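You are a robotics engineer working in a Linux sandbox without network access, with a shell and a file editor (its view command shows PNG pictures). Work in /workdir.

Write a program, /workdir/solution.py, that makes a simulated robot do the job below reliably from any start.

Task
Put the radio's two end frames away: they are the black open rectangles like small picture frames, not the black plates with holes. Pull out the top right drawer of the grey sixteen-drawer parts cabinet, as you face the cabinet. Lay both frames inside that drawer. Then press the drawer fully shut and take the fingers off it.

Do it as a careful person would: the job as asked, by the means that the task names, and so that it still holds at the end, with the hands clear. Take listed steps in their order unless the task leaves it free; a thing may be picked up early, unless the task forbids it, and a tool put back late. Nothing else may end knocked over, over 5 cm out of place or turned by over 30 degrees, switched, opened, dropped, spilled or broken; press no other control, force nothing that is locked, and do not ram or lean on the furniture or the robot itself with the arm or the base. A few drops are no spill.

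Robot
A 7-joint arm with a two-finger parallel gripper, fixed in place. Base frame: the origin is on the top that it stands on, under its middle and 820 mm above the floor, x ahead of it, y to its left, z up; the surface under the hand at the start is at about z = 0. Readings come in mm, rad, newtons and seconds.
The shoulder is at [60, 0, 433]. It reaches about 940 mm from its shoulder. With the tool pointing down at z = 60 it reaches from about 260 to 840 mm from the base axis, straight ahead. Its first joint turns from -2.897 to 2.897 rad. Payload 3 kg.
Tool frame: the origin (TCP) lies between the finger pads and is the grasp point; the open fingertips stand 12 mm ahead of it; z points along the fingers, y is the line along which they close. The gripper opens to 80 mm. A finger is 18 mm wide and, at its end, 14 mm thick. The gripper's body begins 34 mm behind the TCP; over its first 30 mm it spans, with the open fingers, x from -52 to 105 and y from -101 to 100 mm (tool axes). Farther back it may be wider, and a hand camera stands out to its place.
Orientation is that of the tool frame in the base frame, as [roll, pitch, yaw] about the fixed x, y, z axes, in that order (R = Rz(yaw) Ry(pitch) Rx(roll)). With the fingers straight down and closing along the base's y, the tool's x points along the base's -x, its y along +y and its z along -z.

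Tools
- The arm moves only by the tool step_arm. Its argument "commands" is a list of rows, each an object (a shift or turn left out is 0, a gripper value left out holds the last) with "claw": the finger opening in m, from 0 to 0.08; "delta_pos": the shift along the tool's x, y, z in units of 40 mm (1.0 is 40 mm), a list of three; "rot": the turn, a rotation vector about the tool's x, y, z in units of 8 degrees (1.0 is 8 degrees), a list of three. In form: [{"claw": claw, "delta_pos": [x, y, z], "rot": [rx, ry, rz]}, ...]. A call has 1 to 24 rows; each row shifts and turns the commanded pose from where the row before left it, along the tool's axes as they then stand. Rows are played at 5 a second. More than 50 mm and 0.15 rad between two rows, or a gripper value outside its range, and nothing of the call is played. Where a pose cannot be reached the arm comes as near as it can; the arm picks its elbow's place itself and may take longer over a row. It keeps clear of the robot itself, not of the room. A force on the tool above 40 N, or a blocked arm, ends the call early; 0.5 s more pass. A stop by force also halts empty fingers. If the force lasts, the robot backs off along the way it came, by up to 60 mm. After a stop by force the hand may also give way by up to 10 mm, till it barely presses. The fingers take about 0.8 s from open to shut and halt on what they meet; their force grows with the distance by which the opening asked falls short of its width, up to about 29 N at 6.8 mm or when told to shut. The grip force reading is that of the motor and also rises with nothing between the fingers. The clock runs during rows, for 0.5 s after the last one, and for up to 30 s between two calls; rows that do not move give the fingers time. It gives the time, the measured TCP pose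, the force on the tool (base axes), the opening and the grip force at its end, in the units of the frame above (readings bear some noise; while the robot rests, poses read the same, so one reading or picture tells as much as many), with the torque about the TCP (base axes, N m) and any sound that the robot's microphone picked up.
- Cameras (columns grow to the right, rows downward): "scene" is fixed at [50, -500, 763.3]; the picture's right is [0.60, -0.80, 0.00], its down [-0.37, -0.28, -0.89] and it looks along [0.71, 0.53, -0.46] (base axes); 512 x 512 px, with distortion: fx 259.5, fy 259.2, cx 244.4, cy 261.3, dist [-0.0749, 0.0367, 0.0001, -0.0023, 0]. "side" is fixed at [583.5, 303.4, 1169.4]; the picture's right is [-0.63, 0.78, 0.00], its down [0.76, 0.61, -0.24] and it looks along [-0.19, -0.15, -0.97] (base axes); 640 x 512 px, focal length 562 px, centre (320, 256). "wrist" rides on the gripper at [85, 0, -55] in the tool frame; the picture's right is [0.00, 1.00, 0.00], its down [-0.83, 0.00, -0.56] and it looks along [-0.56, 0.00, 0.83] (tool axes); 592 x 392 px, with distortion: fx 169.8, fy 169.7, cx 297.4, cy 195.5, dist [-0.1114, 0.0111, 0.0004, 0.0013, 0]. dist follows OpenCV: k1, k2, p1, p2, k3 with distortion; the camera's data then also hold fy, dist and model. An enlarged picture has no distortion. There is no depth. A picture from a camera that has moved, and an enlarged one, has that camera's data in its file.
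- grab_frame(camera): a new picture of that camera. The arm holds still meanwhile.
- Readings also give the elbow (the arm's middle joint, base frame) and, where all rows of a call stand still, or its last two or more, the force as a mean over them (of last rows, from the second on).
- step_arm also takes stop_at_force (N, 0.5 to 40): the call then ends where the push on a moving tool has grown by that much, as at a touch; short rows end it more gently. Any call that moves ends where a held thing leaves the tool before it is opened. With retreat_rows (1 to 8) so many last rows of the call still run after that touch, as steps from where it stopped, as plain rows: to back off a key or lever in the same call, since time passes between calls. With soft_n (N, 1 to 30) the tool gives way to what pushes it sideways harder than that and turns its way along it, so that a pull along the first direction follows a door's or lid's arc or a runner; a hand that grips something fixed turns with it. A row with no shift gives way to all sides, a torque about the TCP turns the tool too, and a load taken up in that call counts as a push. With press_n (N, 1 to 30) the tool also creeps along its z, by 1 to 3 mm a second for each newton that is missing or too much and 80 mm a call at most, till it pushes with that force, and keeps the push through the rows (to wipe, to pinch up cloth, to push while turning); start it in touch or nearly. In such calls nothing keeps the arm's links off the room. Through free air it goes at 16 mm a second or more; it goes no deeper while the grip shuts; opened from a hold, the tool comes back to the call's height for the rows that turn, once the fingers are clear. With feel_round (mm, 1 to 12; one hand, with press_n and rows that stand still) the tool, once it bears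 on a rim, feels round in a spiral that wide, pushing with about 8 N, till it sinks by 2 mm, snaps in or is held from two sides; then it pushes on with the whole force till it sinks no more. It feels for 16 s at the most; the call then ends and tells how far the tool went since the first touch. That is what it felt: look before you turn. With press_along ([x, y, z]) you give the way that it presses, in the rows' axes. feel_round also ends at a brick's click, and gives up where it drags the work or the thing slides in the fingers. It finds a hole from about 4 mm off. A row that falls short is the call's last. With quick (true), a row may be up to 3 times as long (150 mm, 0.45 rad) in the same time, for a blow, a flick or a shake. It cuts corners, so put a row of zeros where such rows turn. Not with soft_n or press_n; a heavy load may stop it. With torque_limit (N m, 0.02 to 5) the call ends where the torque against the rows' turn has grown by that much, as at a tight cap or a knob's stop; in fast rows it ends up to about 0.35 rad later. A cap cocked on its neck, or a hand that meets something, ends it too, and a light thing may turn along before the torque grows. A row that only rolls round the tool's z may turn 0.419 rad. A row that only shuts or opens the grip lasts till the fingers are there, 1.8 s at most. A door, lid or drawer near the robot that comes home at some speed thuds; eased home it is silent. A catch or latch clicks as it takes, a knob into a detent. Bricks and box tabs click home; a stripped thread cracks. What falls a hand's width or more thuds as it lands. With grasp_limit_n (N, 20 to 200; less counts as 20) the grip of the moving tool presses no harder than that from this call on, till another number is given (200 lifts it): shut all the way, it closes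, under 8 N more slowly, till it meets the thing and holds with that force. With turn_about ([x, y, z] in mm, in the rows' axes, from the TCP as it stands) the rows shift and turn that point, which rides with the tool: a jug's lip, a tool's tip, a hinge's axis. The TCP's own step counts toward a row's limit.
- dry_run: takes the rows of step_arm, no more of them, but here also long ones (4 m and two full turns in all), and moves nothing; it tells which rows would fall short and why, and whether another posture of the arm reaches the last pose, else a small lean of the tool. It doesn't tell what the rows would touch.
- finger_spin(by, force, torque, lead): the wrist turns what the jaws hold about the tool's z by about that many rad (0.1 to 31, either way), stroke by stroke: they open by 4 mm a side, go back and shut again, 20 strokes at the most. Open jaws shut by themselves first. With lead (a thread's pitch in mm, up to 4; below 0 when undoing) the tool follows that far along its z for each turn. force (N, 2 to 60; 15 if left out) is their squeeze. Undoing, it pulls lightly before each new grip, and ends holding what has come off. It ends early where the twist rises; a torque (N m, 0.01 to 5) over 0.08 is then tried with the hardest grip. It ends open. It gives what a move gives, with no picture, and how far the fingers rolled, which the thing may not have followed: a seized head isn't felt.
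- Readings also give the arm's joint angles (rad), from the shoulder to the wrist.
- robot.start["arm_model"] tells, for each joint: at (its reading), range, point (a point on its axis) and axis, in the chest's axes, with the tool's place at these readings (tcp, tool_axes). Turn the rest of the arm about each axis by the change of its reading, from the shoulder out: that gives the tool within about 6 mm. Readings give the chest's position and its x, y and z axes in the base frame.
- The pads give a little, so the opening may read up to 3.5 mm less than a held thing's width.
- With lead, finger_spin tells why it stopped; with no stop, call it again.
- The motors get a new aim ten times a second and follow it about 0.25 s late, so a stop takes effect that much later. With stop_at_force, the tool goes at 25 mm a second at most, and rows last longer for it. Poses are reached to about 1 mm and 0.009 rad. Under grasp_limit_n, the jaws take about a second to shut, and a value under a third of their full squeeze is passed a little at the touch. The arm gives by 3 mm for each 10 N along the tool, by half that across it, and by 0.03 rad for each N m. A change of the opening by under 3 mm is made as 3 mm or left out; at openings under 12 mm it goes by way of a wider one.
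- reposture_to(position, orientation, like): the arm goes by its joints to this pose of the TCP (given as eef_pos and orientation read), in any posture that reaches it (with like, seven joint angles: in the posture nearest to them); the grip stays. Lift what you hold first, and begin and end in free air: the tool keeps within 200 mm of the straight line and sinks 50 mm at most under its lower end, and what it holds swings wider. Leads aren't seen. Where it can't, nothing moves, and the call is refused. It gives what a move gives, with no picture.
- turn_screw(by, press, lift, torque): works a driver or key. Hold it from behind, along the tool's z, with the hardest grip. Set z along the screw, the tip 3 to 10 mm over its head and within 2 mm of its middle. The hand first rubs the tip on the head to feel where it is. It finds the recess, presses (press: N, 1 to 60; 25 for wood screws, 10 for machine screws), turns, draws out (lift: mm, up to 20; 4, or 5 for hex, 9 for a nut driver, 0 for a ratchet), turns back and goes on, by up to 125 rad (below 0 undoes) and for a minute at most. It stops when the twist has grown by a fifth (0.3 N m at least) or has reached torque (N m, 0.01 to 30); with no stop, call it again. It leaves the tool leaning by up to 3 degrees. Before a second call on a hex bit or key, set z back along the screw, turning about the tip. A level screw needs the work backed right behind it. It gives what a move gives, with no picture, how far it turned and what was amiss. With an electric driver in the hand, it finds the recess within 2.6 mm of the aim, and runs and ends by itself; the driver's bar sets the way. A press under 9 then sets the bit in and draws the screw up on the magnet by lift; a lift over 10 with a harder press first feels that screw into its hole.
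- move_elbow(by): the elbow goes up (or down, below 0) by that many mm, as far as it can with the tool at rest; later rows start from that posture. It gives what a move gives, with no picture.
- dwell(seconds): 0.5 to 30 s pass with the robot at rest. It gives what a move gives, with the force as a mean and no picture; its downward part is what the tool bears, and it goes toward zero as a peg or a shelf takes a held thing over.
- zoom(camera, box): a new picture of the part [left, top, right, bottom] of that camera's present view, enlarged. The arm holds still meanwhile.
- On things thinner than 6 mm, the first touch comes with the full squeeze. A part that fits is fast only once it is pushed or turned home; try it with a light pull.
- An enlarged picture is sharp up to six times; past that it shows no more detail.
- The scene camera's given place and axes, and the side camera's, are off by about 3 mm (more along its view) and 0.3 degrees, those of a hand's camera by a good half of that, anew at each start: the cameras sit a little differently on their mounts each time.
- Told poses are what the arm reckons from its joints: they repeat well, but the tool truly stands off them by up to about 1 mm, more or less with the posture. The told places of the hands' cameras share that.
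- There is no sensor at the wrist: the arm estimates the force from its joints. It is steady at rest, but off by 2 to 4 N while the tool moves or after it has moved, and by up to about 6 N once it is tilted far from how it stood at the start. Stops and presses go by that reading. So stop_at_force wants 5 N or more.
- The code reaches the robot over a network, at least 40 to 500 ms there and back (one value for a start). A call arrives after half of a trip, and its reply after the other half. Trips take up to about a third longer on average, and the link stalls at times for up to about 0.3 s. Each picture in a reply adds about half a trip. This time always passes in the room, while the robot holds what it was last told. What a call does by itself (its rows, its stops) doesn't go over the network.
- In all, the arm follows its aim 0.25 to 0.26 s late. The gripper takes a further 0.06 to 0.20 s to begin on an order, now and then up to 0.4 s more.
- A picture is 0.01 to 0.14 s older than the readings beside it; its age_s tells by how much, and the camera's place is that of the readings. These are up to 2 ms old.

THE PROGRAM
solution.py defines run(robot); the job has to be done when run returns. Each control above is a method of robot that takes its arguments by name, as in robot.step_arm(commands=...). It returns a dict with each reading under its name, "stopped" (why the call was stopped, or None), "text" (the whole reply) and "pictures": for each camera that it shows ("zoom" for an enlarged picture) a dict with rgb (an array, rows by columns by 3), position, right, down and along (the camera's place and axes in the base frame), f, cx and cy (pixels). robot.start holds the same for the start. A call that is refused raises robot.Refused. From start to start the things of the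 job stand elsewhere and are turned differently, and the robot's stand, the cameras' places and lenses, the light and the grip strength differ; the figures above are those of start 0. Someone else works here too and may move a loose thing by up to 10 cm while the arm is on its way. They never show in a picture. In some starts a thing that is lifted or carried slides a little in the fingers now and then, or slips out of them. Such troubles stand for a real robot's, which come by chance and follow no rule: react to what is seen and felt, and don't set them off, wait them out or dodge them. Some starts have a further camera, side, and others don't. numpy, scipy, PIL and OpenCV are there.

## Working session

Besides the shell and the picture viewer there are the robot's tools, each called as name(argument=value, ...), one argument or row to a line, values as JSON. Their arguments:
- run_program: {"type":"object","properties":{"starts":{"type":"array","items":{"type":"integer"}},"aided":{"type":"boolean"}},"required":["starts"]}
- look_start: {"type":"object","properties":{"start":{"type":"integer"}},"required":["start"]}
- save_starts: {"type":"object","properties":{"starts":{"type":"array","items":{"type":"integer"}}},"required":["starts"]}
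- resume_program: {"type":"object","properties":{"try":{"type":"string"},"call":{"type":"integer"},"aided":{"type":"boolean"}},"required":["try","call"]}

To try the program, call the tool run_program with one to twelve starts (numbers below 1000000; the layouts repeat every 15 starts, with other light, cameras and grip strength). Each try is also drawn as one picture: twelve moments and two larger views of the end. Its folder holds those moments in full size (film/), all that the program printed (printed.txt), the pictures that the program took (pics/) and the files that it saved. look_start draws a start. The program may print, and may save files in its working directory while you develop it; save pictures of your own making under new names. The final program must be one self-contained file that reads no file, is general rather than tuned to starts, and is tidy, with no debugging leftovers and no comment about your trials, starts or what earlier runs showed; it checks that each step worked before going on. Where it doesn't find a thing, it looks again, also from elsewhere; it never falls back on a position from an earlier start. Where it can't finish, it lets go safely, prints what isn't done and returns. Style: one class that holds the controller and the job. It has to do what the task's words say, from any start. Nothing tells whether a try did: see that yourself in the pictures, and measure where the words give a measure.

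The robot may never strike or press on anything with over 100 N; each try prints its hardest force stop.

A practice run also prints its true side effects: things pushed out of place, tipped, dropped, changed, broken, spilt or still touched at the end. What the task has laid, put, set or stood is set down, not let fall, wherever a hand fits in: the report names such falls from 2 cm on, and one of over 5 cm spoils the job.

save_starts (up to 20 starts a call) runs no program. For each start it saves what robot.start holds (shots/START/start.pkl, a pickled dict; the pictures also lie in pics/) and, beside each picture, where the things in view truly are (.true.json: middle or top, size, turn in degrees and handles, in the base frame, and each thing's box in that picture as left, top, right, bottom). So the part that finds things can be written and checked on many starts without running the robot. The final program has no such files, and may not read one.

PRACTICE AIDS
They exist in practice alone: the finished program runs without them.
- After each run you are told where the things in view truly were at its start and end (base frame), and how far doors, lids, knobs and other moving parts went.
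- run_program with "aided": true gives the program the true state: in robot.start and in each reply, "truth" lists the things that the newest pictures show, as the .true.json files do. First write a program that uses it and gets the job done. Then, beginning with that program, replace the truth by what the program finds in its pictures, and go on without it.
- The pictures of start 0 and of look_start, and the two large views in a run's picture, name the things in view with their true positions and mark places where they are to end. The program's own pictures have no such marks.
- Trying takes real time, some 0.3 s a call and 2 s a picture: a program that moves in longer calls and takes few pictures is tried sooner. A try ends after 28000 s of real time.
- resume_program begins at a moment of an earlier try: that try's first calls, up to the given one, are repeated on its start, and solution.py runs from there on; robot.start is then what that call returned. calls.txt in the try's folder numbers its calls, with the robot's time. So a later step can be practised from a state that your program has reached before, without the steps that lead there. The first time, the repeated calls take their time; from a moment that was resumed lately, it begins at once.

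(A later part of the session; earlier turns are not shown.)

```bash
cd /workdir; sed -n 1,420p dev/main.py
```

```text
"""Puts the radio's two end frames into the top right drawer of the parts cabinet.

Everything is found with the hand camera. Lengths are in mm, angles in rad.
"""
from collections import namedtuple
from itertools import product

import cv2
import numpy as np
from scipy.optimize import least_squares
from scipy.spatial.transform import Rotation

EX, EY, UP = np.eye(3)
FLAT = np.array([1.0, 1.0, 0.0])

# The arm.
SHOULDER = np.array([60.0, 0.0, 0.0])
TWIST_RANGE = (-1.95, 3.3)     # of the hand about the vertical, 0 with its camera to the base
ROW_SHIFT, ROW_TURN = 45.0, 0.14
# The wrist's housing lies behind the TCP, towards the base, and sticks out to the left.
WRIST_BEHIND, WRIST_INWARD, WRIST_LEFT, WRIST_RADIUS = 207.0, 88.0, 140.0, 55.0
# Postures that lead from behind the camera mast, round its back and over the shoulder.
ROUND_THE_MAST = ((0.7, -1.1, 0.8, 1.7, 0.7, 1.4, 1.2), (1.1, -1.0, 0.9, 1.0, 0.5, 1.7, 1.0),
                  (1.1, -1.0, 0.1, 0.9, 0.0, 2.2, 0.4), (0.9, -0.4, 0.0, 1.4, 0.0, 1.6, 0.0))
SURVEY_RADIUS, SURVEY_HEIGHT = 370.0, 500.0
HIGH, LOW = 345.0, 150.0       # the empty hand clears the cabinet, and the things on the bench
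CARRY = 110.0                  # a held frame just clears the things on the bench
LANE = 5.0                     # it is carried this far in front of the line of the cabinet's front
LANE_END = 275.0               # nearer to the drawer, the wrist has to be above that

# The hand, in tool axes.
CAMERA_AT = np.array([85.0, 0.0, -55.0])
CAMERA_AXES = np.array([[0, 1, 0], [-0.8268, 0, -0.5625], [-0.5625, 0, 0.8268]])
FINGER_ROW, PALM_ROW = 0.21, 0.72   # the slopes at which they begin in the camera's view
FINGERTIP, PALM = 12.0, -34.5
FINGER_HALF, TIP_THICK, MIDDLE_THICK, ROOT_THICK = 9.0, 14.5, 20.0, 26.0
PAD_THICK, PAD_CORNER = 9.4, 10.4
# Its underside, as (least x, greatest x, half length in y, z).
UNDERSIDE = ((-8, 8, 23, 2), (-11, 11, 30, -8), (-11, 11, 37, -22), (-22, 22, 100, PALM),
             (-30, 30, 103, -44), (-53, -30, 20, -44), (30, 72, 8, -66), (72, 106, 18, -48),
             (-55, 55, 103, -100))
HAND_OUTLINE = np.array([(x, y, z) for low, high, half, z in UNDERSIDE
                         for x in np.linspace(low, high, 5) for y in np.linspace(-half, half, 11)])
HAND_RADIUS = 125.0            # the room that it needs to turn in

# The cabinet: x out of its front, y to the right as one faces it, the origin on the bench
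# under the middle of the right column.
COLUMN, ROW = 97.0, 73.0
CABINET_RIGHT, CABINET_LEFT, CABINET_TOP, CABINET_DEPTH = 52.5, -343.5, 299.0, 156.0
DRAWER_HALF, DRAWER_FLOOR, DRAWER_RIM, DRAWER_INNER_FRONT = 43.0, 231.0, 290.0, -2.5
TAB_HALF, TAB_BACK, TAB_FRONT, TAB_LOW, TAB_HIGH = 27.5, 2.0, 17.0, 262.0, 265.0
TAB_LEAN = np.radians(20)      # of the fingers towards the cabinet, at the tab
PULL = 122.0
RIM_SLOPE = (CABINET_TOP - DRAWER_RIM) / PULL   # from the cabinet's top to the open drawer's front

# An end frame: x along it, z out of its upper face. One long bar is wider than the other.
FRAME_THICK, LONG_BAR, END_BAR, CHAMFER = 5.0, 9.4, 7.1, 5.0
HALF_LENGTH, HALF_WIDTH, SKEW = 42.5, 23.0, 2.0
FRAME_COUNT, ATTEMPTS = 2, 20
SLIDE = 65.0                   # how far one is drawn out of a corner at a time
RISKY = 40.0                   # the cost of a grasp with which the hand is likely to meet something
SURE = 2.0                     # a likeness above that of anything merely seen

Pose = namedtuple("Pose", "place axes")
Leg = namedtuple("Leg", "places axes step", defaults=(None, ROW_SHIFT))
Frame = namedtuple("Frame", "centre axes length width skew")   # half length, half width
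Find = namedtuple("Find", "frame things scraps")                # with what stands and lies round it
# `bar` is the middle of the bar's upper face; the frame lies to that `side` of the tool's y.
Grasp = namedtuple("Grasp", "cost bar axes width side at_end")


class Unfinished(Exception):
    """A step has failed and cannot be made good."""


# ---------------------------------------------------------------- geometry and cameras

def unit(v):
    return np.asarray(v, float) / np.linalg.norm(v)


def heading(angle):
    return np.array([np.cos(angle), np.sin(angle), 0.0])


def bearing(v):
    return np.arctan2(v[1], v[0])


def turned(rotation_vector):
    return Rotation.from_rotvec(rotation_vector).as_matrix()


def tool_axes(camera_side, lean=0.0):
    """Fingers down, the camera towards `camera_side`, the fingertips leaning away from it."""
    x = unit(camera_side * FLAT)
    return np.column_stack([x, np.cross(-UP, x), -UP]) @ turned(-lean * EY)


def twist(place, axes):
    """How far the wrist is turned with the tool there, within the span of its joint."""
    angle = bearing(axes[:, 0]) - bearing(SHOULDER - place)
    lowest = np.mean(TWIST_RANGE) - np.pi
    return (angle - lowest) % (2 * np.pi) + lowest


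def twist_fits(place, axes):
    return TWIST_RANGE[0] < twist(place, axes) < TWIST_RANGE[1]


def wrist_outline(place, axes):
    """Points across the left end of the wrist's housing with the tool there."""
    out = unit((place - SHOULDER) * FLAT)
    end = place - WRIST_BEHIND * axes[:, 2] - WRIST_INWARD * out + WRIST_LEFT * np.cross(UP, out)
    return np.linspace(end - WRIST_RADIUS * out, end + WRIST_RADIUS * out, 5)


def posture_pose(reading, joints):
    """The tool's pose at these joint angles, by the arm model of a reading."""
    model = reading["arm_model"]
    place, axes = np.array(model["tcp"]), np.transpose(model["tool_axes"])
    for k in reversed(range(len(joints))):
        turn = turned((joints[k] - model["at"][k]) * unit(model["axis"][k]))
        place, axes = model["point"][k] + turn @ (place - model["point"][k]), turn @ axes
    return Pose(place + reading["chest position"], Rotation.from_matrix(axes).as_matrix())


def route(start, leg):
    """Poses one row apart along a leg; the hand turns evenly, within the span of its wrist."""
    places = np.array([start.place, *leg.places])
    axes = start.axes if leg.axes is None else leg.axes
    spin = (bearing(places[-1] - SHOULDER) + twist(places[-1], axes)
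            - bearing(start.place - SHOULDER) - twist(*start))
    lean = Rotation.from_matrix((turned(spin * UP) @ start.axes).T @ axes).as_rotvec()
    way = np.cumsum([0, *(np.linalg.norm(np.diff(places, axis=0), axis=1) + 1e-6)])
    count = 1 + int(max(way[-1] / leg.step, (abs(spin) + np.linalg.norm(lean)) / ROW_TURN))
    return [Pose(np.array([np.interp(t * way[-1], way, values) for values in places.T]),
                 turned(t * spin * UP) @ start.axes @ turned(t * lean))
            for t in np.minimum((np.arange(count + 1) + 0.5) / count, 1)]


def round_the_base(start, end):
    """Places on an arc from one place to another."""
    polar = [(bearing(p - SHOULDER), np.linalg.norm((p - SHOULDER)[:2]), p[2]) for p in (start, end)]
    return [SHOULDER + radius * heading(azimuth) + z * UP
            for azimuth, radius, z in np.linspace(*polar, 9)[1:]]


def at_height(place, z):
    return place * FLAT + z * UP


def survey_pose(azimuth):
    out = heading(np.radians(azimuth))
    return Pose(SHOULDER + SURVEY_RADIUS * out + SURVEY_HEIGHT * UP, tool_axes(-out, np.radians(15)))


def grid(centre, half, pitch, ex=EX):
    """Points of a level square; columns run along ex, rows to the left of it."""
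    steps = np.arange(-round(half / pitch), round(half / pitch) + 1) * pitch
    return centre + steps[None, :, None] * ex + steps[:, None, None] * np.cross(UP, ex)


def make_view(picture, shift, gap=np.inf):
    """A picture with its camera, moved by `shift` along its own axes, and the fingers' gap."""
    axes = np.array([picture["right"], picture["down"], picture["along"]], float)
    grey = np.asarray(picture["rgb"], np.float32).mean(axis=2)
    return {"eye": np.asarray(picture["position"], float) + shift @ axes, "axes": axes,
            "f": picture["f"], "fy": picture.get("fy", picture["f"]),
            "centre": (picture["cx"], picture["cy"]), "dist": picture.get("dist"),
            "grey": grey, "log": np.log(grey + 8.0), "gap": gap}


def project(view, points):
    """Pixel columns and rows of points, and which of them the picture shows."""
    local = (points - view["eye"]) @ view["axes"].T
    depth = np.maximum(local[..., 2], 1e-3)
    x, y = np.clip(local[..., 0] / depth, -3, 3), np.clip(local[..., 1] / depth, -3, 3)
    fingers = (y > FINGER_ROW) & (np.abs(x) < 0.2 + view["gap"] / 170 + np.maximum(0.6 * y - 0.25, 0))
    seen = (local[..., 2] > 1) & ~fingers & (y < PALM_ROW) & (x * x + y * y < 6)
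    if view["dist"] is not None:
        k1, k2, p1, p2 = view["dist"][:4]
        r = x * x + y * y
        gain = 1 + k1 * r + k2 * r * r
        x, y = (x * gain + 2 * p1 * x * y + p2 * (r + 2 * x * x),
                y * gain + 2 * p2 * x * y + p1 * (r + 2 * y * y))
    u, v = view["centre"][0] + view["f"] * x - 0.5, view["centre"][1] + view["fy"] * y - 0.5
    rows, columns = view["grey"].shape
    return u, v, seen & (u > 1) & (v > 1) & (u < columns - 2) & (v < rows - 2)


def sample(image, u, v):
    return cv2.remap(image, u.astype(np.float32), v.astype(np.float32), cv2.INTER_LINEAR,
                     borderMode=cv2.BORDER_REPLICATE)


def shades(view, points):
    """The logarithm of the brightness at a grid of points, and which of them are seen."""
    u, v, seen = project(view, points)
    return sample(view["log"], u, v), seen


# ---------------------------------------------------------------- fitting shapes to edges

def edge_points(edges, spacing):
    """Points along edges (from, to, way to the lighter side or 0), with tangents and ways."""
    points, tangents, ways = [], [], []
    for a, b, way in edges:
        a, b = np.asarray(a, float), np.asarray(b, float)
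        count = max(2, int(np.linalg.norm(b - a) / spacing))
        points.append(np.linspace(a, b, count))
        tangents.append(np.tile(unit(b - a), (count, 1)))
        ways.append(np.tile(np.zeros(3) + way, (count, 1)))
    return np.vstack(points), np.vstack(tangents), np.vstack(ways)


def match_edges(view, points, tangents, ways, reach, contrast):
    """Looks within `reach` across each edge point for the step in brightness there."""
    u, v, seen = project(view, points)
    at = np.column_stack([u, v])
    along = np.column_stack(project(view, points + tangents)[:2]) - at
    along /= np.linalg.norm(along, axis=1, keepdims=True) + 1e-9
    across = along[:, ::-1] * [1, -1]
    side = np.sum((np.column_stack(project(view, points + ways)[:2]) - at) * across, axis=1)
    across[side < 0] *= -1
    scale = view["f"] / np.median(np.linalg.norm(points - view["eye"], axis=1))
    span = max(2.0, reach * scale)
    offsets = np.arange(-span - 1, span + 1.01, 0.5)
    line = at[:, None] + offsets[None, :, None] * across[:, None]
    profile = np.mean([sample(view["grey"], *np.moveaxis(line + k * along[:, None], 2, 0))
                       for k in (-2, -1, 0, 1, 2)], axis=0)
    rise = profile[:, 4:] - profile[:, :-4]
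    rise = np.where(ways.any(axis=1)[:, None], rise, np.abs(rise))
    rows = np.arange(len(points))
    peak = 1 + np.argmax(rise[:, 1:-1], axis=1)
    before, best, after = rise[rows, peak - 1], rise[rows, peak], rise[rows, peak + 1]
    nudge = np.clip((after - before) / np.maximum(2 * (2 * best - before - after), 1e-6), -1, 1)
    found = at + (offsets[peak + 2] + 0.5 * nudge)[:, None] * across
    strong = seen & (best > contrast * (profile[rows, peak + 2] + 8))
    return found, across / scale, strong, seen


def fit_edges(views, model, guess, spread, reaches, contrast):
    """Fits model(values, view) -> (points, tangents, ways) to the edges in the views.

    `spread` tells how far each value may stray from its guess. Gives the values and the
    share of the visible model points that have an edge right on them.
    """
    guess, spread = np.asarray(guess, float), np.asarray(spread, float)
    values = guess.copy()

    def gaps(trial):
        parts = []
        for view, (found, across, strong, _) in zip(views, matches):
            at = np.column_stack(project(view, model(trial, view)[0])[:2])
            parts.append(np.sum((at - found) * across, axis=1)[strong])
        return np.concatenate(parts)

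    def residuals(trial, reach):
        gap = gaps(trial) / (reach / 4)
        return np.concatenate([np.sign(gap) * np.sqrt(np.log1p(gap * gap)),
                               (trial - guess) / spread])

    for reach in reaches:
        matches = [match_edges(view, *model(values, view), reach, contrast) for view in views]
        values = least_squares(residuals, values, x_scale=spread, max_nfev=15, args=(reach,)).x
    visible = sum(match[3].sum() for match in matches)
    return values, np.sum(np.abs(gaps(values)) < reaches[-1] / 2) / max(visible, 20)


def fit_camera_shift(picture, gap):
    """How far the hand camera sits off its told place, from the finger pads in its view."""
    view = dict(make_view(picture, np.zeros(3), -np.inf), eye=CAMERA_AT, axes=CAMERA_AXES)
    edges = []
    for side in (-1, 1):
        inner, outer = side * (gap / 2 + 2), side * (gap / 2 + PAD_THICK)
        edges += [((FINGER_HALF, outer, -3), (FINGER_HALF, outer, 7), side * EY),
                  ((FINGER_HALF, inner, PAD_CORNER), (FINGER_HALF, outer - side, PAD_CORNER), UP)]
    points, tangents, ways = edge_points(edges, 0.5)
    return fit_edges([view], lambda shift, _: (points - shift @ CAMERA_AXES, tangents, ways),
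                     np.zeros(3), [3, 3, 3], (6, 3, 1.2), 0.15)


# ---------------------------------------------------------------- the cabinet

def outline_edges():
    """The level edges of the cabinet's top and shelves."""
    back, top = -CABINET_DEPTH, CABINET_TOP
    edges = [((x, CABINET_LEFT, z), (x, CABINET_RIGHT, z), 0)
             for x, z in [(back, top), (0, top)] + [(0, 5 + k * ROW) for k in range(4)]]
    return edges + [((0, y, top), (back, y, top), 0) for y in (CABINET_LEFT, CABINET_RIGHT)]


def tab_edges(y=0.0, drop=0.0):
    """The outline of a drawer's tab, which looks lighter than what is round it."""
    low, high = TAB_LOW - drop, TAB_HIGH - drop
    edges = [((TAB_BACK, y - 22, high), (TAB_BACK, y + 22, high), EX),
             ((TAB_FRONT, y - 22, low), (TAB_FRONT, y + 22, low), -EX)]
    for side in (-1, 1):
        at, middle = y + side * TAB_HALF, (low + high) / 2
        edges.append(((TAB_BACK + 3, at, middle), (TAB_FRONT - 2, at, middle), -side * EY))
    return edges


def front_edges(columns, rows):
    """The edges of drawer fronts and their tabs, counted from the top right."""
    edges = []
    for y in -COLUMN * np.array(columns):
        for drop in ROW * np.array(rows):
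            low, high = DRAWER_FLOOR - drop + 6, DRAWER_RIM - drop - 6
            edges += tab_edges(y, drop)
            edges += [((0, y + side * DRAWER_HALF, low), (0, y + side * DRAWER_HALF, high),
                       -side * EY) for side in (-1, 1)]
    return edges


def fit_cabinet(views, edges, pose, spread, reaches, spacing=4.0):
    """Fits the pose (x, y, z, yaw) of cabinet edges; gives it with the share of them found."""
    points, tangents, ways = edge_points(edges, spacing)

    def model(values, _):
        turn = turned(values[3] * UP).T
        return points @ turn + values[:3], tangents @ turn, ways @ turn

    return fit_edges(views, model, pose, spread, reaches, 0.04)


def edge_maps(views, floor, heights):
    """Over a floor grid: the way that level edges run at each height, and upright edges."""
    level = {z: np.zeros(floor.shape[:2], np.complex64) for z in heights}
    upright = np.zeros(floor.shape[:2], np.float32)
    upright_heights = np.arange(25, CABINET_TOP - 20, 25)
    for view in views:
        slope_v, slope_u = np.gradient(cv2.GaussianBlur(view["log"], (0, 0), 1.0))
        for z in [*heights, *upright_heights]:
            u, v, seen = project(view, floor + z * UP)
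            slope = sample(slope_u, u, v) + 1j * sample(slope_v, u, v)
            weight = seen * np.abs(slope) ** 2 / (np.abs(slope) ** 2 + 0.02 ** 2)
            if z in level:
                (u_y, u_x), (v_y, v_x) = np.gradient(u), np.gradient(v)
                normal = slope.real * (u_x + 1j * u_y) + slope.imag * (v_x + 1j * v_y)
                level[z] += weight * np.exp(2j * np.angle(normal))
            else:
                u_up, v_up, _ = project(view, floor + (z + 1) * UP)
                angle = np.angle(slope * (u_up - u - 1j * (v_up - v)))
                upright -= weight * np.cos(2 * angle) / len(upright_heights)
    return level, cv2.GaussianBlur(upright, (0, 0), 0.8)


def find_cabinet(views):
    """The cabinet's pose, searched for all round the robot, and the share of its edges found."""
    pitch, outline = 5.0, outline_edges()
    floor = grid(np.zeros(3), 1200, pitch)
    level, upright = edge_maps(views, floor, {a[2] for a, _, _ in outline})
    size, middle = floor.shape[:2], floor.shape[0] // 2
    faces_robot = (np.linalg.norm(floor, axis=2) < 1000) & (floor[..., 0] < -250)

    def at(image, x, y):
        return np.roll(image, (-round(y / pitch), -round(x / pitch)), axis=(0, 1))

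    peaks = []
    for yaw in np.radians(np.arange(0, 360, 2.0)):
        turn = cv2.getRotationMatrix2D((middle, middle), np.degrees(yaw), 1)
        lines = {z: cv2.warpAffine((ways * np.exp(-2j * yaw)).real.astype(np.float32), turn, size)
                 for z, ways in level.items()}
        posts = cv2.warpAffine(upright, turn, size)
        score = sum(at(posts, 0, COLUMN / 2 - k * COLUMN) for k in range(5))
        for a, b, _ in outline:
            length = np.abs(np.subtract(a, b)[:2] / pitch).astype(int) | 1
            line = cv2.blur(lines[a[2]], tuple(length.tolist()))
            score += (1 if a[0] == b[0] else -1) * at(line, (a[0] + b[0]) / 2, (a[1] + b[1]) / 2)
        score[~faces_robot] = -np.inf
        for _ in range(2):
            row, column = np.unravel_index(np.argmax(score), size)
            peaks.append((score[row, column], [*turned(yaw * UP) @ floor[row, column], yaw]))
            score[max(row - 9, 0):row + 10, max(column - 9, 0):column + 10] = -np.inf
    poses = []
    for _, pose in sorted(peaks, key=lambda peak: -peak[0]):
        if all(np.linalg.norm(np.subtract(pose, other)[:2]) > 45 for other in poses):
            poses.append(pose)
    edges = outline + front_edges(range(4), range(4))
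    return max((fit_cabinet(views, edges, pose, [15, 15, 2, 0.05], (14, 8, 5))
                for pose in poses[:10]), key=lambda fit: fit[1])


# ---------------------------------------------------------------- the frames

def spot_frames(view, centre, half, pitch=1.5):
    """Dark open rectangles on the level square round `centre`, as (score, centre, yaw)."""
    points = grid(centre, half, pitch)
    size, middle, pad = points.shape[0], points.shape[0] // 2, round(52 / pitch)
    top, seen = shades(view, points)
    usable = cv2.erode(seen.astype(np.uint8), np.ones((pad, pad), np.uint8))

    def at(image, x, y):
        row, column = pad + round(y / pitch), pad + round(x / pitch)
        return image[row:row + size, column:column + size]

    peaks = []
    for yaw in np.radians(np.arange(0, 180, 5.0)):
        turn = cv2.getRotationMatrix2D((middle, middle), np.degrees(yaw), 1)
        image = cv2.warpAffine(top, turn, (size, size), borderMode=cv2.BORDER_REPLICATE)
        along, across = (np.pad(cv2.blur(image, (round(x / pitch) | 1, round(y / pitch) | 1)),
                                pad, mode="edge") for x, y in ((19, 4), (4, 19)))
        strips = [[at(along, x, side * y) for y in (19, 6, 29)]
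                  for side in (-1, 1) for x in (-21, 0, 21)]
        strips += [[at(across, side * x, 0) for x in (39, 27, 49)] for side in (-1, 1)]
        inner = np.clip([inside - bar for bar, inside, _ in strips], -0.5, 0.5)
        outer = np.clip([outside - bar for bar, _, outside in strips], -0.5, 0.5)
        score = (inner.mean(axis=0) + outer.mean(axis=0) + np.sort(inner, axis=0)[1]) / 1.5
        score[cv2.warpAffine(usable, turn, (size, size), flags=cv2.INTER_NEAREST) == 0] = -1
        tips = (score == cv2.dilate(score, np.ones((9, 9), np.uint8))) & (score > 0.45)
        for row, column in np.argwhere(tips):
            offset = turned(yaw * UP) @ np.array([column - middle, row - middle, 0]) * pitch
            peaks.append((float(score[row, column]), centre + offset, yaw))
    found = []
    for peak in sorted(peaks, key=lambda peak: -peak[0]):
        if all(np.linalg.norm(peak[1] - other[1]) > 25 for other in found):
            found.append(peak)
    return found
```

```bash
cd /workdir; sed -n 420,800p dev/main.py
```

```text
    return found


def frame_edges(frame, view):
    """The outline that a frame shows to a view: a wall facing the camera ends at its foot."""
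    eye = (view["eye"] - frame.centre) @ frame.axes
    points, tangents, ways = [], [], []
    for side in (-1, 1):
        for way, along, distance, span in (
                (side * EY, EX, frame.width, 36),
                (-side * EY, EX, LONG_BAR - frame.width - side * frame.skew, 27),
                (side * EX, EY, frame.length, 16),
                (-side * EX, EY, END_BAR - frame.length, 7)):
            foot = -FRAME_THICK * (eye @ way > distance)
            steps = np.linspace(-span, span, span // 2 + 4)
            points.append(way * distance + foot * UP + steps[:, None] * along)
            tangents.append(np.tile(along, (len(steps), 1)))
            ways.append(np.tile(way, (len(steps), 1)))
    turn = frame.axes.T
    return np.vstack(points) @ turn + frame.centre, np.vstack(tangents) @ turn, np.vstack(ways) @ turn


def level_frame(centre, yaw):
    return Frame(centre, turned(yaw * UP), HALF_LENGTH, HALF_WIDTH, 0.0)


def seen_from(pose, frame):
    """A frame in the tool axes of a pose."""
    return frame._replace(centre=(frame.centre - pose.place) @ pose.axes, axes=pose.axes.T @ frame.axes)


def fit_frame(views, guess, reaches, rise, tilt, size):
    """Fits a frame near a guess; its height, tilt and size may stray by about so much."""
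    def frame(values):
        return Frame(guess.centre + values[:3], guess.axes @ turned(values[3:6]),
                     *(np.array(guess[2:]) + values[6:]))

    spread = [6, 6, rise, tilt, tilt, 0.15, 0.5 * size, size, 2 * size]
    values, share = fit_edges(views, lambda trial, view: frame_edges(frame(trial), view),
                              np.zeros(9), spread, reaches, 0.15)
    return frame(values), share


def flaws(frame, view):
    """How far a fitted frame is from an evenly black one with something lighter showing through."""
    def shades_at(xs, ys):
        x, y = np.meshgrid(xs, ys)
        return shades(view, frame.centre + np.dstack([x, y, 0 * x]) @ frame.axes.T)[0]

    along, both = np.linspace(-34, 34, 16), np.array([-1, 1])
    bars = np.append(shades_at(along, both * (frame.width - 4)),
                     shades_at(both * (frame.length - END_BAR / 2), along / 2))
    opening = shades_at(0.8 * along, np.linspace(-7, 7, 4) + frame.skew)
    black = np.median(bars)
    excess = np.array([0.6 - (np.median(view["log"]) - black),
                       np.percentile(bars, 90) - black - 0.3,
                       0.4 - np.mean(opening > black + 0.4),
                       abs(abs(frame.skew) - SKEW) - 0.7, abs(frame.width - HALF_WIDTH) - 1.4])
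    return np.maximum(excess, 0) @ [1.0, 0.5, 1.0, 0.1, 0.1]


def best_frame(views, place):
    """The likeliest frame near a place, lying flat or aslant on something; None if there is none."""
    ranked = []
    for height in (5, 25, 48):
        for _, spot, yaw in spot_frames(views[-1], at_height(place, height), 170)[:3]:
            frame, share = fit_frame(views, level_frame(spot, yaw), (9, 5, 3, 1.5), 12, 0.15, 1)
            likeness = share - flaws(frame, views[-1])
            if likeness > 0.5:
                ranked.append((likeness - np.linalg.norm(frame.centre - place) / 500, frame))
    return max(ranked, key=lambda entry: entry[0])[1] if ranked else None


def stereo_heights(first, second, centre, half, cell):
    """The height of what stands on each cell of a square, from two views; nan if not seen."""
    base = (second["eye"] - first["eye"]) * FLAT
    points = grid(centre, half + 90, 1.0, unit(base))
    images = [shades(view, points) for view in (first, second)]
    matcher = cv2.StereoSGBM_create(-16, 80, 5, 200, 1600, 1, 0, 8, 40, 2, cv2.STEREO_SGBM_MODE_HH)
    slip = matcher.compute(*(np.uint8(np.clip((top - 2.3) * 75, 0, 255) * seen)
                             for top, seen in images)) / 16
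    good = (slip > -16) & cv2.erode(np.uint8(images[0][1]), np.ones((7, 7))).astype(bool)
    nearer = slip[good] / (np.linalg.norm(base) + slip[good])
    cloud = points[good] + (first["eye"] - points[good]) * nearer[:, None]
    size = 2 * round(half / cell) + 1
    cells = np.round((cloud - centre)[:, :2] / cell).astype(int) + size // 2
    inside = ((cells >= 0) & (cells < size)).all(axis=1)
    heights = np.full((size, size), np.nan, np.float32)
    np.fmax.at(heights, (cells[inside, 1], cells[inside, 0]), cloud[inside, 2])
    return heights


def standing_things(views, centre, half=140, cell=2.0):
    """Points on the tops of the things round `centre`, from three views in an L.

    Gives those that both pairs of views show, and those that either shows: a pair misses
    the edge of a clear thing where that runs along its base line.
    """
    pairs = [stereo_heights(view, views[1], centre, half, cell) for view in views[::2]]
    floor, things = grid(centre * FLAT, half, cell), []
    for heights in (np.fmin(*pairs), np.fmax(*pairs)):
        heights = cv2.medianBlur(np.nan_to_num(heights, nan=centre[2]), 3)
        things.append((floor + heights[..., None] * UP)[heights > centre[2] + 8])
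    return things


def litter(frame, view, pitch=0.5, margin=2.0):
    """Points in and round a frame at which a lead, a screw or the like lies."""
    local = grid(-FRAME_THICK * UP, 75, pitch)
    points = frame.centre + local @ frame.axes.T
    top, seen = shades(view, points)
    top = cv2.GaussianBlur(top, (0, 0), 1.0)
    bars = np.zeros(top.shape, bool)
    eye = (view["eye"] - frame.centre) @ frame.axes
    for rise in (0, FRAME_THICK):
        x, y, _ = np.moveaxis(local + (eye - local) * rise / (eye[2] + FRAME_THICK), 2, 0)
        to_end = frame.length - END_BAR - np.abs(x)
        to_side = frame.width - LONG_BAR - np.abs(y - frame.skew)
        opening = (np.minimum(to_end, to_side) > margin) & (to_end + to_side > CHAMFER + 2 * margin)
        bars |= (np.abs(x) < frame.length + margin) & (np.abs(y) < frame.width + margin) & ~opening
    top -= np.median(top[seen & ~bars])
    top[bars] = 0
    ground = (cv2.medianBlur(np.uint8(np.clip(top * 80 + 128, 0, 255)), 41) - 128.0) / 80
    return points[seen & ~bars & ((top - ground < -0.55) | (top - ground > 0.45) | (top < -0.85))]


def clearance(tcp, axes, points, margin):
    """How far the hand's underside, widened by a margin, stays above all but a few points."""
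    x, y, z = ((points - tcp) @ axes).T
    gaps = np.full(len(points), np.inf)
    for low, high, half, underside in UNDERSIDE:
        under = (x > low - margin) & (x < high + margin) & (np.abs(y) < half + margin)
        gaps[under] = np.minimum(gaps[under], z[under] - underside)
    return np.sort(np.append(gaps, np.full(6, 50.0)))[5]


def crowding(tcp, axes, things):
    """The cost of having the hand there among the things that stand on the bench."""
    cost = 0
    for trust, points in zip((0.6, 0.4), things):
        room, wide_room = (clearance(tcp, axes, points, margin) for margin in (3, 16))
        cost += trust * (0.1 * max(0, 20 - room) + 2 * np.clip(2 - room, 0, 25)
                         + 0.6 * np.clip(2 - wide_room, 0, 12))
    return cost


def jaw_opening(bar_width):
    return bar_width + 9.0


def plan_grasps(frame, things, scraps):
    """Ways to pinch one bar of a frame, one finger in its opening."""
    sites = [(x * EX + (side * (frame.width - LONG_BAR / 2) + frame.skew / 2) * EY, EX,
              LONG_BAR - side * frame.skew, 0.05 * abs(x) + 0.3 * side * frame.skew)
             for side in (-1, 1) for x in range(-15, 16, 5)]
    sites += [(side * (frame.length - END_BAR / 2) * EX + 0.4 * frame.skew * EY, EY, END_BAR, 14.0)
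              for side in (-1, 1)]
    down, slant = -frame.axes[:, 2], np.degrees(np.arccos(min(frame.axes[2, 2], 1)))
    grasps = []
    for (place, along, width, cost), turn in product(sites, (-1, 1)):
        bar, way = frame.centre + frame.axes @ place, turn * frame.axes @ along
        square_on = np.column_stack([way, np.cross(down, way), down])
        for axes, misfit, sensible in ((square_on, 0, slant > 7),
                                       (tool_axes(way), 2 * max(0, slant - 7), slant < 20)):
            if not (sensible and twist_fits(bar, axes)):
                continue
            x, y, _ = np.abs((scraps - bar) @ axes).T
            in_the_way = np.sum((x < FINGER_HALF + 2) & (y < jaw_opening(width) / 2 + TIP_THICK + 2))
            tcp = bar + axes[:, 2] * (FRAME_THICK - FINGERTIP)
            risk = misfit + min(in_the_way / 3, 25) + crowding(tcp, axes, things)
            grasps.append(Grasp(cost + 0.8 * abs(twist(bar, axes)) + risk, bar, axes, width,
                                np.sign((frame.centre - bar) @ axes[:, 1]), along is EY))
    return grasps


def corner_touches(frame):
    """Poses that set the shut fingertips on a corner of a frame, upright or leaning."""
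    for x, y, yaw, lean in product((-1, 1), (-1, 1), range(0, 360, 15), (0, TAB_LEAN)):
        corner = frame.centre + frame.axes @ [x * (frame.length - 4), y * (frame.width - 4), 0]
        axes = tool_axes(heading(np.radians(yaw)), lean)
        yield Pose(corner - axes @ [FINGER_HALF * (lean > 0), 0, FINGERTIP], axes)


# ---------------------------------------------------------------- the controller and the job

class FrameStower:
    def __init__(self, robot):
        self.robot = robot
        self.read(robot.start)
        self.aim = self.tool       # the commanded pose, from which rows go on
        self.camera_shift = np.zeros(3)
        self.lens = make_view(robot.start["pictures"]["wrist"], self.camera_shift)
        self.cabinet = None        # x, y, z, yaw
        self.opening = 0.0
        self.drawer_floor = None   # how the floor of the open drawer looked last
        self.sightings = []        # (likeness, place) of what may be frames, the best first
        self.failed_grasps = []
        self.slid_from = []
        self.free_place = None     # where a frame can be set down
        self.stowed = 0

    # ---- moving

    def read(self, reply):
        self.tool = Pose(np.array(reply["eef_pos"], float),
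                         Rotation.from_euler("xyz", reply["orientation"]).as_matrix())
        self.gap = reply["finger_gap"]
        return reply["stopped"]

    def arrived(self, reply, pose):
        reached = not self.read(reply) and np.linalg.norm(self.tool.place - pose.place) < 6
        self.aim = pose if reached else self.tool
        return reached

    def move(self, *legs, **options):
        """Plays the rows for these legs. Tells whether their end was reached without a stop."""
        path = [self.aim]
        for leg in legs:
            path += route(path[-1], leg)
        for first in range(0, len(path) - 1, 24):
            part, rows = path[first:first + 25], []
            for (place, axes), (next_place, next_axes) in zip(part, part[1:]):
                turn = Rotation.from_matrix(axes.T @ next_axes).as_rotvec(degrees=True)
                rows.append({"delta_pos": ((next_place - place) @ axes / 40).tolist(),
                             "rot": (turn / 8).tolist()})
            if not self.arrived(self.robot.step_arm(commands=rows, **options), part[-1]):
                return False
        return True

    def line(self, place, axes=None, step=35.0, **options):
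        return self.move(Leg([place], axes, step), **options)

    def ease_to(self, place, creep, force=7):
        """Goes to a place, the last `creep` mm very slowly. Tells whether nothing was touched."""
        way = place - self.aim.place
        near = place - creep * unit(way)
        return ((np.linalg.norm(way) < creep + 1 or self.line(near, step=5, stop_at_force=force))
                and self.line(place, step=1, stop_at_force=force))

    def rise_to(self, z):
        return self.aim.place[2] > z - 1 or self.line(at_height(self.aim.place, z))

    def reposture(self, pose, like=None):
        """Goes to a pose by the joints; if no posture is given, with the elbow straight up."""
        if like is None:
            like = [bearing(pose.place - SHOULDER), -0.4, 0, 2.3, 0, 1.0, -twist(*pose)]
        angles = Rotation.from_matrix(pose.axes).as_euler("xyz")
        try:
            return self.arrived(self.robot.reposture_to(
                position=pose.place.tolist(), orientation=angles.tolist(),
                like=[float(angle) for angle in like]), pose)
        except self.robot.Refused:
            return False

    def leave_start_posture(self):
        """Goes to the first survey pose, the long way if the forearm is behind the camera mast."""
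        if not self.reposture(survey_pose(45)):
            for joints in ROUND_THE_MAST:
                if not self.reposture(posture_pose(self.robot.start, joints), like=joints):
                    break
            self.reposture(survey_pose(45))

    def travel(self, place, axes):
        """Takes the empty hand to a pose: up, across at a safe height, and down."""
        passed = [self.aim.place, *round_the_base(self.aim.place, place)]
        safe = HIGH if any(self.near_cabinet(point) for point in passed) else LOW
        self.rise_to(safe)
        above = at_height(place, max(place[2], safe))
        if not self.move(Leg(round_the_base(self.aim.place, above), axes)):
            self.rise_to(HIGH + 60)
            if not self.reposture(Pose(at_height(place, max(place[2], HIGH + 60)), axes)):
                return False
        elif place[2] < LOW and self.in_cabinet_axes(place)[1] < LANE_END:
            self.reposture(self.aim)   # turning the hand may have swung the wrist over the drawer
        return np.linalg.norm(self.aim.place - place) < 0.5 or self.line(place, axes)

    def go(self, place, axes):
        if not self.travel(place, axes):
            raise Unfinished("the hand could not get to where it had to")

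    def set_jaws(self, opening):
        if self.read(self.robot.step_arm(commands=[{"claw": float(opening) / 1000}])):
            self.aim = self.tool

    def holds(self, width):
        return width - 3.5 < self.gap < width + 2

    # ---- looking

    def picture_of(self, points):
        """The part of the hand camera's view that holds these points, enlarged."""
        lens = dict(self.lens, eye=CAMERA_AT, axes=CAMERA_AXES)
        u, v, _ = project(lens, (points.reshape(-1, 3) - self.tool.place) @ self.tool.axes)
        rows, columns = lens["grey"].shape
        left, top = int(np.clip(u.min(), 0, columns - 40)), int(np.clip(v.min(), 0, rows - 40))
        box = [left, top, int(np.clip(u.max(), left + 40, columns)), int(np.clip(v.max(), top + 40, rows))]
        return self.robot.zoom(camera="wrist", box=box)["pictures"]["zoom"]

    def look(self, centre, half):
        """The hand camera's view of the level square round `centre`."""
        square = grid(centre, half, half, unit(self.tool.axes[:, 0] * FLAT))
        return make_view(self.picture_of(square), self.camera_shift, self.gap)

    def calibrate(self):
        """Finds where the hand camera truly sits, if the fingers are seen clearly."""
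        pads = np.array([(x, y, z) for x in (-20, 25) for y in (-62, 62) for z in (-8, 22)])
        picture = self.picture_of(self.tool.place + pads @ self.tool.axes.T)
        shift, share = fit_camera_shift(picture, self.gap)
        if share > 0.85:
            self.camera_shift = shift

    def survey_from(self, azimuth):
        """Looks over the bench from high up, and notes what looks like a frame."""
        self.go(*survey_pose(azimuth))
        if not self.camera_shift.any() and self.gap > 70:
            self.calibrate()
        centre = SHOULDER + 500 * heading(np.radians(azimuth)) + FRAME_THICK * UP
        view = self.look(centre, 260)
        for height in (0, 22, 45):
            for _, spot, yaw in spot_frames(view, centre + height * UP, 400)[:6]:
                frame, share = fit_frame([view], level_frame(spot, yaw), (6, 4, 2.5), 0.5, 0.05, 1)
                if share - flaws(frame, view) > 0.5:
                    self.note(frame.centre, share - flaws(frame, view))

    def note(self, place, likeness):
        """Adds a sighting; of those at one place the best is kept."""
        ranked = sorted(self.sightings + [(likeness, place)], key=lambda sighting: -sighting[0])
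        self.sightings = []
        for sighting in ranked:
            if all(np.linalg.norm((sighting[1] - other)[:2]) > 45 for _, other in self.sightings):
                self.sightings.append(sighting)

    # ---- the cabinet

    def cabinet_point(self, x, y, z):
        return self.cabinet[:3] + turned(self.cabinet[3] * UP) @ np.array([x, y, z])

    def in_cabinet_axes(self, points):
        return (points - self.cabinet[:3]) @ turned(self.cabinet[3] * UP)

    def near_cabinet(self, place):
        if self.cabinet is None:
            return False
        x, y, _ = self.in_cabinet_axes(place)
        return x < PULL + TAB_FRONT + HAND_RADIUS and y < CABINET_RIGHT + HAND_RADIUS

    def facing_cabinet(self, lean=0.0):
        return tool_axes(heading(self.cabinet[3]), lean)

    def locate_cabinet(self):
        self.set_jaws(80)
        self.leave_start_posture()
        views = []
        for azimuths in ((45, 5, 85), (105, 65, 25, -15, -50)):
            for azimuth in azimuths:
                self.survey_from(azimuth)
                picture = self.robot.grab_frame(camera="wrist")["pictures"]["wrist"]
                views.append(make_view(picture, self.camera_shift))
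            pose, share = find_cabinet(views)
            if share > 0.38 and self.measure_cabinet(pose):
                return
            self.rise_to(HIGH)
            self.cabinet = None
        raise Unfinished("the parts cabinet was not found")

    def measure_cabinet(self, pose):
        """Measures the pose from near by, and makes sure that this is the right column."""
        for _ in range(3):
            self.cabinet, views = pose, []
            for x, y, z in ((85, -85, 385), (85, 10, 350)):
                if not self.travel(self.cabinet_point(x, y, z), self.facing_cabinet(TAB_LEAN)):
                    return False
                views.append(self.look(self.cabinet_point(0, y / 2 - 10, 240), 115))
            pose, share = fit_cabinet(views, front_edges(range(3), range(2)), pose,
                                      [8, 8, 3, 0.03], (10, 5, 2.5))
            beyond, own = (fit_cabinet(views[1:], front_edges([column], range(2)), pose,
                                       [0.1, 0.1, 0.1, 0.001], (4,))[1] for column in (-1, 0))
            if share > 0.5 and own > 0.6 and beyond < 0.5:
                self.cabinet = pose
                return True
            step = COLUMN if beyond >= 0.5 else -COLUMN if own <= 0.6 else 0
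```

```bash
cd /workdir; sed -n 800,1250p dev/main.py
```

```text
            step = COLUMN if beyond >= 0.5 else -COLUMN if own <= 0.6 else 0
            pose = pose + np.append(turned(pose[3] * UP) @ EY * step, 0)
        return False

    # ---- the drawer

    def open_drawer(self):
        """Pinches the tab by its side edges and pulls; the grip tells that the drawer came along."""
        for _ in range(3):
            axes, out = self.facing_cabinet(TAB_LEAN), heading(self.cabinet[3])
            grip = self.cabinet_point(TAB_FRONT - 1, 0, TAB_HIGH + 2)
            self.go(grip + 30 * out, axes)
            self.set_jaws(2 * TAB_HALF + 17)
            self.line(grip, axes, step=5, stop_at_force=7)
            self.set_jaws(0)
            start = self.tool.place
            if self.holds(2 * TAB_HALF):
                self.line(self.aim.place + PULL * out, axes, step=5, stop_at_force=18)
            self.opening, came_along = (self.tool.place - start) @ out, self.holds(2 * TAB_HALF)
            self.set_jaws(2 * TAB_HALF + 17)
            self.line(self.aim.place + 20 * out, axes)
            if came_along and self.opening > PULL - 5:
                self.drawer_floor = self.look_into_drawer()
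                return
            self.shut_drawer()
            if not self.measure_cabinet(self.cabinet):
                break
        raise Unfinished("the drawer could not be pulled out")

    def shut_drawer(self):
        """Eases the drawer home with the shut fingers, till two presses end at the same place."""
        axes, out = self.facing_cabinet(TAB_LEAN), heading(self.cabinet[3])
        home = self.cabinet_point(TAB_FRONT + FINGERTIP, 0, TAB_HIGH + 2)
        self.go(home + (self.opening + 20) * out, axes)
        self.set_jaws(0)
        self.line(home + 8 * out, axes, step=5, stop_at_force=12)
        before = np.inf
        for force in (8, 8, 14, 14):
            stopped = not self.line(home - 10 * out, axes, step=1, stop_at_force=force)
            left = (self.tool.place - home) @ out
            shut, before = stopped and abs(left) < 5 and abs(left - before) < 1, left
            self.line(self.aim.place + 6 * out, axes)
            if shut:
                break
        self.opening = 0.0 if shut else max(left, 0.0)
        self.line(self.aim.place + 25 * out, axes, step=15)
        if not shut:
            raise Unfinished("the drawer does not go fully home")

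    def look_into_drawer(self):
        """The shades on the floor of the open drawer, always seen from the same pose."""
        self.go(self.cabinet_point(self.opening - 90, 0, HIGH), self.facing_cabinet())
        middle = self.cabinet_point(self.opening - 70, 0, DRAWER_FLOOR + FRAME_THICK)
        points = grid(middle, 66, 1.0, heading(self.cabinet[3]))
        inside = np.abs(self.in_cabinet_axes(points[:, 0])[:, 1]) < DRAWER_HALF - 2
        return cv2.blur(shades(self.look(middle, 70), points[inside])[0], (3, 3))

    def drawer_has_gained_a_frame(self):
        before, self.drawer_floor = self.drawer_floor, self.look_into_drawer()
        change = self.drawer_floor - before
        return np.sum(change - np.median(change) < -0.5) > 200

    # ---- finding a frame

    def failures_at(self, frame):
        return sum(np.linalg.norm(grasp.bar - frame.centre) < HALF_LENGTH
                   for grasp in self.failed_grasps)

    def find_frame(self):
        """Goes through the sightings, and looks over the bench again while none is a frame."""
        for azimuth in (None, 45, 5, 85, 25, 65, -30, 110):
            if azimuth is not None:
                self.survey_from(azimuth)
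            while self.sightings:
                find = self.inspect(self.sightings.pop(0)[1])
                if find and self.failures_at(find.frame) < 6:
                    return find
        return None

    def inspect(self, place):
        """Measures the frame near a place from three sides. Gives a Find, or None."""
        for _ in range(3):
            views = self.look_from_three_sides(place)
            frame = views and best_frame(views, place)
            if not frame:
                return None
            offset, place = np.linalg.norm((frame.centre - place)[:2]), frame.centre
            if offset < 30:
                close = self.look(place, 65)
                frame, share = fit_frame(views + [close], frame, (3, 1.5), 5, 0.1, 1)
                if share - flaws(frame, views[-1]) > 0.55:
                    things = standing_things(views, place - FRAME_THICK * UP)
                    return Find(frame, things, litter(frame, close))
        return None

    def look_from_three_sides(self, place):
        """Three views of a place from the corners of an L, clear of the cabinet and the wall."""
        x, y, _ = self.in_cabinet_axes(place)
        above = self.cabinet_point(max(x, HAND_RADIUS + 35 - CABINET_DEPTH), y, 0)
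        out = unit((above - SHOULDER) * FLAT)
        corners = [above + ahead * out + aside * np.cross(UP, out)
                   for ahead, aside in ((-15, 30), (30, 30), (30, -30))]
        height, views = HIGH if any(map(self.near_cabinet, corners)) else place[2] + 225, []
        for corner in corners:
            if not self.travel(at_height(corner, height), tool_axes(-out)):
                return None
            views.append(self.look(place, 150))
        return views

    # ---- handling a frame

    def has_room(self, tcp, axes):
        """Whether hand and wrist keep off the bench, the wall, the cabinet and its drawer there."""
        outline = [*tcp + HAND_OUTLINE @ axes.T, *wrist_outline(tcp, axes)]
        x, y, z = self.in_cabinet_axes(np.array(outline)).T
        return twist_fits(tcp, axes) and not np.any(
            (z < 2) | (x < 6 - CABINET_DEPTH) | (x < TAB_FRONT + 6) & (y < CABINET_RIGHT + 6)
            | (x < self.opening + TAB_FRONT + 6) & (y < DRAWER_HALF + 6))

    def best_grasp(self, find):
        """The least risky grasp that has room, or None; one that failed before counts against it."""
        def cost(grasp):
            failures = sum(np.linalg.norm(grasp.bar - other.bar) < 8
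                           and grasp.axes[:, 0] @ other.axes[:, 0] > 0.9
                           for other in self.failed_grasps)
            return grasp.cost + 20 * failures + 12 * (not self.can_lay(grasp))

        return min((grasp for grasp in plan_grasps(*find)
                    if self.has_room(grasp.bar + (FRAME_THICK - FINGERTIP) * grasp.axes[:, 2], grasp.axes)
                    and (self.can_lay(grasp) or self.free_place is not None)), key=cost, default=None)

    def ways_out(self, frame, points):
        """Shifts that take a frame away from wall, cabinet and tall things, with their costs."""
        tall = points[points[:, 2] > FINGERTIP - PALM - 5]
        for angle in np.radians(range(0, 360, 20)):
            shift = SLIDE * heading(angle)
            x, y, _ = self.in_cabinet_axes(frame.centre + shift)
            room = min(HAND_RADIUS, x + CABINET_DEPTH,
                       np.hypot(max(x - self.opening, 0), max(y - CABINET_RIGHT, 0)),
                       *np.linalg.norm((tall - frame.centre - shift)[:, :2], axis=1) + 30)
            inside = [np.all(np.abs((points - frame.centre - t * shift) @ frame.axes)[:, :2]
                             < [frame.length, frame.width], axis=1) for t in (0, 0.35, 0.7, 1)]
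            swept = np.sum(np.any(inside[1:], axis=0) & ~inside[0])
            yield (HAND_RADIUS - room) / 3 + min(swept / 8, 30), shift

    def slide_clear(self, find, limit):
        """Draws a frame out of a tight place by one corner, if that costs less than `limit`."""
        frame, things, _ = find
        tries = sum(np.linalg.norm(place - frame.centre) < 25 for place in self.slid_from)
        plans = [(cost + max(crowding(touch.place + t * shift, touch.axes, things) for t in (0, 0.5, 1)),
                  touch, shift)
                 for cost, shift in sorted(self.ways_out(frame, things[0]), key=lambda way: way[0])[tries:3]
                 for touch in corner_touches(frame)
                 if self.has_room(*touch) and self.has_room(touch.place + shift, touch.axes)]
        cost, touch, shift = min(plans, key=lambda plan: plan[0], default=(np.inf, None, None))
        if cost >= limit:
            return False
        self.slid_from.append(frame.centre)
        self.set_jaws(0)
        if self.travel(touch.place + 75 * UP, touch.axes):
            self.ease_to(touch.place - 4 * UP, 9)
            if abs(self.tool.place[2] - touch.place[2] + 0.5) < 3:
                self.line(self.aim.place + shift, step=5, press_n=6, stop_at_force=18,
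                          press_along=(-UP @ touch.axes).tolist())
            self.line(self.aim.place + 75 * UP, step=15)
        self.note(frame.centre + (self.tool.place - touch.place) * FLAT, SURE)
        return True

    def pick(self, frame, grasp):
        """Takes the frame by one bar. Gives the frame in tool axes, or None."""
        down = grasp.axes[:, 2]
        self.set_jaws(jaw_opening(grasp.width))
        if not self.travel(grasp.bar - 75 * down, grasp.axes):
            return None
        seen, share = fit_frame([self.look(frame.centre, 55)], frame, (4, 2, 1.5), 0.2, 0.005, 0.1)
        if share < 0.5 or np.linalg.norm(seen.centre - frame.centre) > 4:
            return None
        bar = seen.centre + seen.axes @ ((grasp.bar - frame.centre) @ frame.axes)
        touch = bar - FINGERTIP * down
        if self.line(touch - 45 * down, grasp.axes):
            self.ease_to(touch + (FRAME_THICK + 3) * down, 11)
        if (self.tool.place - touch) @ down > 1.3:
            self.set_jaws(0)
            held, start = seen_from(self.tool, seen), self.aim
            if self.holds(grasp.width):
                if self.line(start.place - 20 * down, step=5, stop_at_force=10):
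                    if self.holds(grasp.width):
                        return held
                elif self.holds(grasp.width):
                    self.line(start.place, step=3, stop_at_force=7)
            self.set_jaws(jaw_opening(grasp.width))
        self.line(bar - 75 * down, grasp.axes, step=15)
        return None

    def low_way(self, place, axes):
        """The legs that take a held frame low over the bench, parallel to the cabinet's front."""
        x, y, z = self.in_cabinet_axes(self.aim.place)
        end_x, end_y, _ = self.in_cabinet_axes(place)
        clear_x, clear_y = max(x, HAND_RADIUS - CABINET_DEPTH), max(y, CABINET_RIGHT + HAND_RADIUS)
        legs = [Leg([self.cabinet_point(x, y, max(z, CARRY))])]
        if (clear_x, clear_y) != (x, y):
            legs.append(Leg([self.cabinet_point(clear_x, clear_y, max(z, CARRY))]))
        corners = ((LANE, max(y, LANE_END)), (LANE, max(end_y, LANE_END)), (end_x, end_y))
        return legs + [Leg([self.cabinet_point(*xy, CARRY) for xy in corners], axes)]

    def set_down(self):
        """Lays the held frame on the bench where one has lain before, and lets go."""
        if self.move(*self.low_way(*self.free_place)):
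            self.line(self.free_place.place + 35 * UP)
            self.ease_to(self.free_place.place - 4 * UP, 14)
        elif self.gap > 3:
            self.line(at_height(self.aim.place, FINGERTIP), step=5, stop_at_force=7)
        self.set_jaws(self.gap + 6)
        self.line(self.aim.place + 60 * UP, step=15)

    def check_hold(self, held):
        """Looks at the frame in the fingers. Gives it in tool axes, or None if it has slid."""
        place, axes = self.tool
        expected = held._replace(centre=place + axes @ held.centre, axes=axes @ held.axes)
        seen, share = fit_frame([self.look(expected.centre, 55)], expected, (6, 3, 1.5), 3, 0.06, 0.1)
        seen = seen_from(self.tool, seen)
        deep = seen.centre[2] < max(held.centre[2] + 2.4, FINGERTIP - 1.2)
        return seen if share > 0.55 and deep and seen.axes[2, 2] < -0.985 else None

    def laying_axes(self, grasp):
        """The frame lies along the drawer; held by an end, it points into the cabinet."""
        if not grasp.at_end:
            return self.facing_cabinet()
        right = heading(self.cabinet[3] + np.pi / 2)
        return turned(RIM_SLOPE * right) @ tool_axes(-grasp.side * right)

    def can_lay(self, grasp):
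        return twist_fits(self.cabinet_point(PULL / 2, 0, 0), self.laying_axes(grasp))

    def laying_places(self, grasp, held):
        """Where the tool is as the frame has passed the rim, and as the palm is just above that."""
        front = self.opening + DRAWER_INNER_FRONT
        fingers = grasp.width / 2 + np.array([MIDDLE_THICK, ROOT_THICK + 2])
        if grasp.at_end:
            reach = abs(held.centre[1]) + held.length
            x = (front - fingers + reach - [0, 16]) / 2
            y, rim = np.full(2, grasp.side * held.centre[0]), CABINET_TOP - RIM_SLOPE * x[1]
        else:
            reach = abs(held.centre[1]) + held.width
            x = np.full(2, max(front / 2 - 5 + 10 * self.stowed - held.centre[0], 56))
            y, rim = grasp.side * (reach - fingers) / 2, DRAWER_RIM
        return [self.cabinet_point(*place) for place in zip(x, y, (DRAWER_RIM - 6, rim + 2 + PALM))]

    def lay_in_drawer(self, grasp, held):
        """Takes the held frame to the drawer and lays it in. Tells whether it got near enough."""
        axes = self.laying_axes(grasp)
        beside = self.cabinet_point(LANE, CABINET_RIGHT + HAND_RADIUS + 40, LOW)
        legs = self.low_way(self.cabinet_point(LANE, LANE_END, CARRY), axes) + [Leg([beside])]
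        held = self.move(*legs) and self.holds(grasp.width) and self.check_hold(held)
        if not held:
            return False
        entry, deepest = self.laying_places(grasp, held)
        x, y, _ = self.in_cabinet_axes(entry)
        raised, over = (self.cabinet_point(x, y, DRAWER_RIM + 32) for y in (CABINET_RIGHT + HAND_RADIUS, y))
        if self.move(Leg([raised]), Leg([over]), Leg([entry], step=20)):
            for nudge in (0, 2, -2, 0):
                self.ease_to(deepest + nudge * axes[:, 1], 5)
                if self.tool.place[2] < deepest[2] + 4 or not self.holds(grasp.width):
                    break
                self.line(self.aim.place + 4 * UP)
            self.set_jaws(max(self.gap + 4.5, 12.5))
            self.move(Leg([entry], step=15), Leg([at_height(entry, HIGH)]))
        elif self.holds(grasp.width):
            self.rise_to(over[2])
            self.move(Leg([raised]), Leg([beside]))
            return False
        return True

    def stow(self, frame, grasp):
        """One attempt to get a frame into the drawer, or else to where it is easier to take."""
        held = self.pick(frame, grasp)
        if held is None:
            self.failed_grasps.append(grasp)
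            self.note(frame.centre, SURE)
            return
        if self.free_place is None:
            self.free_place = Pose(grasp.bar + (FINGERTIP - FRAME_THICK) * UP, grasp.axes)
        reached_drawer = self.opening > 0 and self.can_lay(grasp) and self.lay_in_drawer(grasp, held)
        if not reached_drawer and self.holds(grasp.width):
            self.set_down()
        last_held = at_height(self.tool.place, FRAME_THICK)
        if reached_drawer and self.drawer_has_gained_a_frame():
            self.stowed += 1
        else:
            self.note(last_held, SURE)
        if self.opening == 0:
            self.open_drawer()

    # ---- the job

    def advance(self):
        """Does the next thing that gets a frame nearer to lying in the drawer."""
        find = self.find_frame()
        grasp = find and self.best_grasp(find)
        risk = grasp.cost + 14 * self.failures_at(find.frame) if grasp else np.inf
        if find and risk > RISKY and self.slide_clear(find, min(risk, 2 * RISKY)):
            return
        if grasp:
            self.stow(find.frame, grasp)
        elif self.opening > 0:
            self.shut_drawer()   # to see and reach what lies under it
            self.note(find.frame.centre if find else self.cabinet_point(PULL / 2, 0, FRAME_THICK), SURE)
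        else:
            raise Unfinished("a frame lies where the hand has no room" if find else "a frame was not found")

    def put_frames_in(self):
        self.locate_cabinet()
        self.open_drawer()
        for _ in range(ATTEMPTS):
            self.advance()
            if self.stowed == FRAME_COUNT:
                return
        raise Unfinished("a frame could not be picked up and kept hold of")

    def let_go(self):
        if self.free_place is not None and 3 < self.gap < LONG_BAR + SKEW + 0.5:
            self.set_down()
        self.rise_to(HIGH + 40)

    def attempt(self, step):
        try:
            step()
        except (Unfinished, self.robot.Refused) as trouble:
            print(f"Stopped: {trouble}.")

    def run(self):
        self.attempt(self.put_frames_in)
        self.attempt(self.let_go)
        if self.opening > 0:
            self.attempt(self.shut_drawer)
            self.attempt(self.let_go)
        if self.stowed < FRAME_COUNT:
            print(f"Not done: {FRAME_COUNT - self.stowed} of the end frames not laid in the drawer.")
        if self.opening > 0:
            print(f"Not done: the drawer still stands out by {self.opening:.0f} mm.")


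def run(robot):
    FrameStower(robot).run()
```

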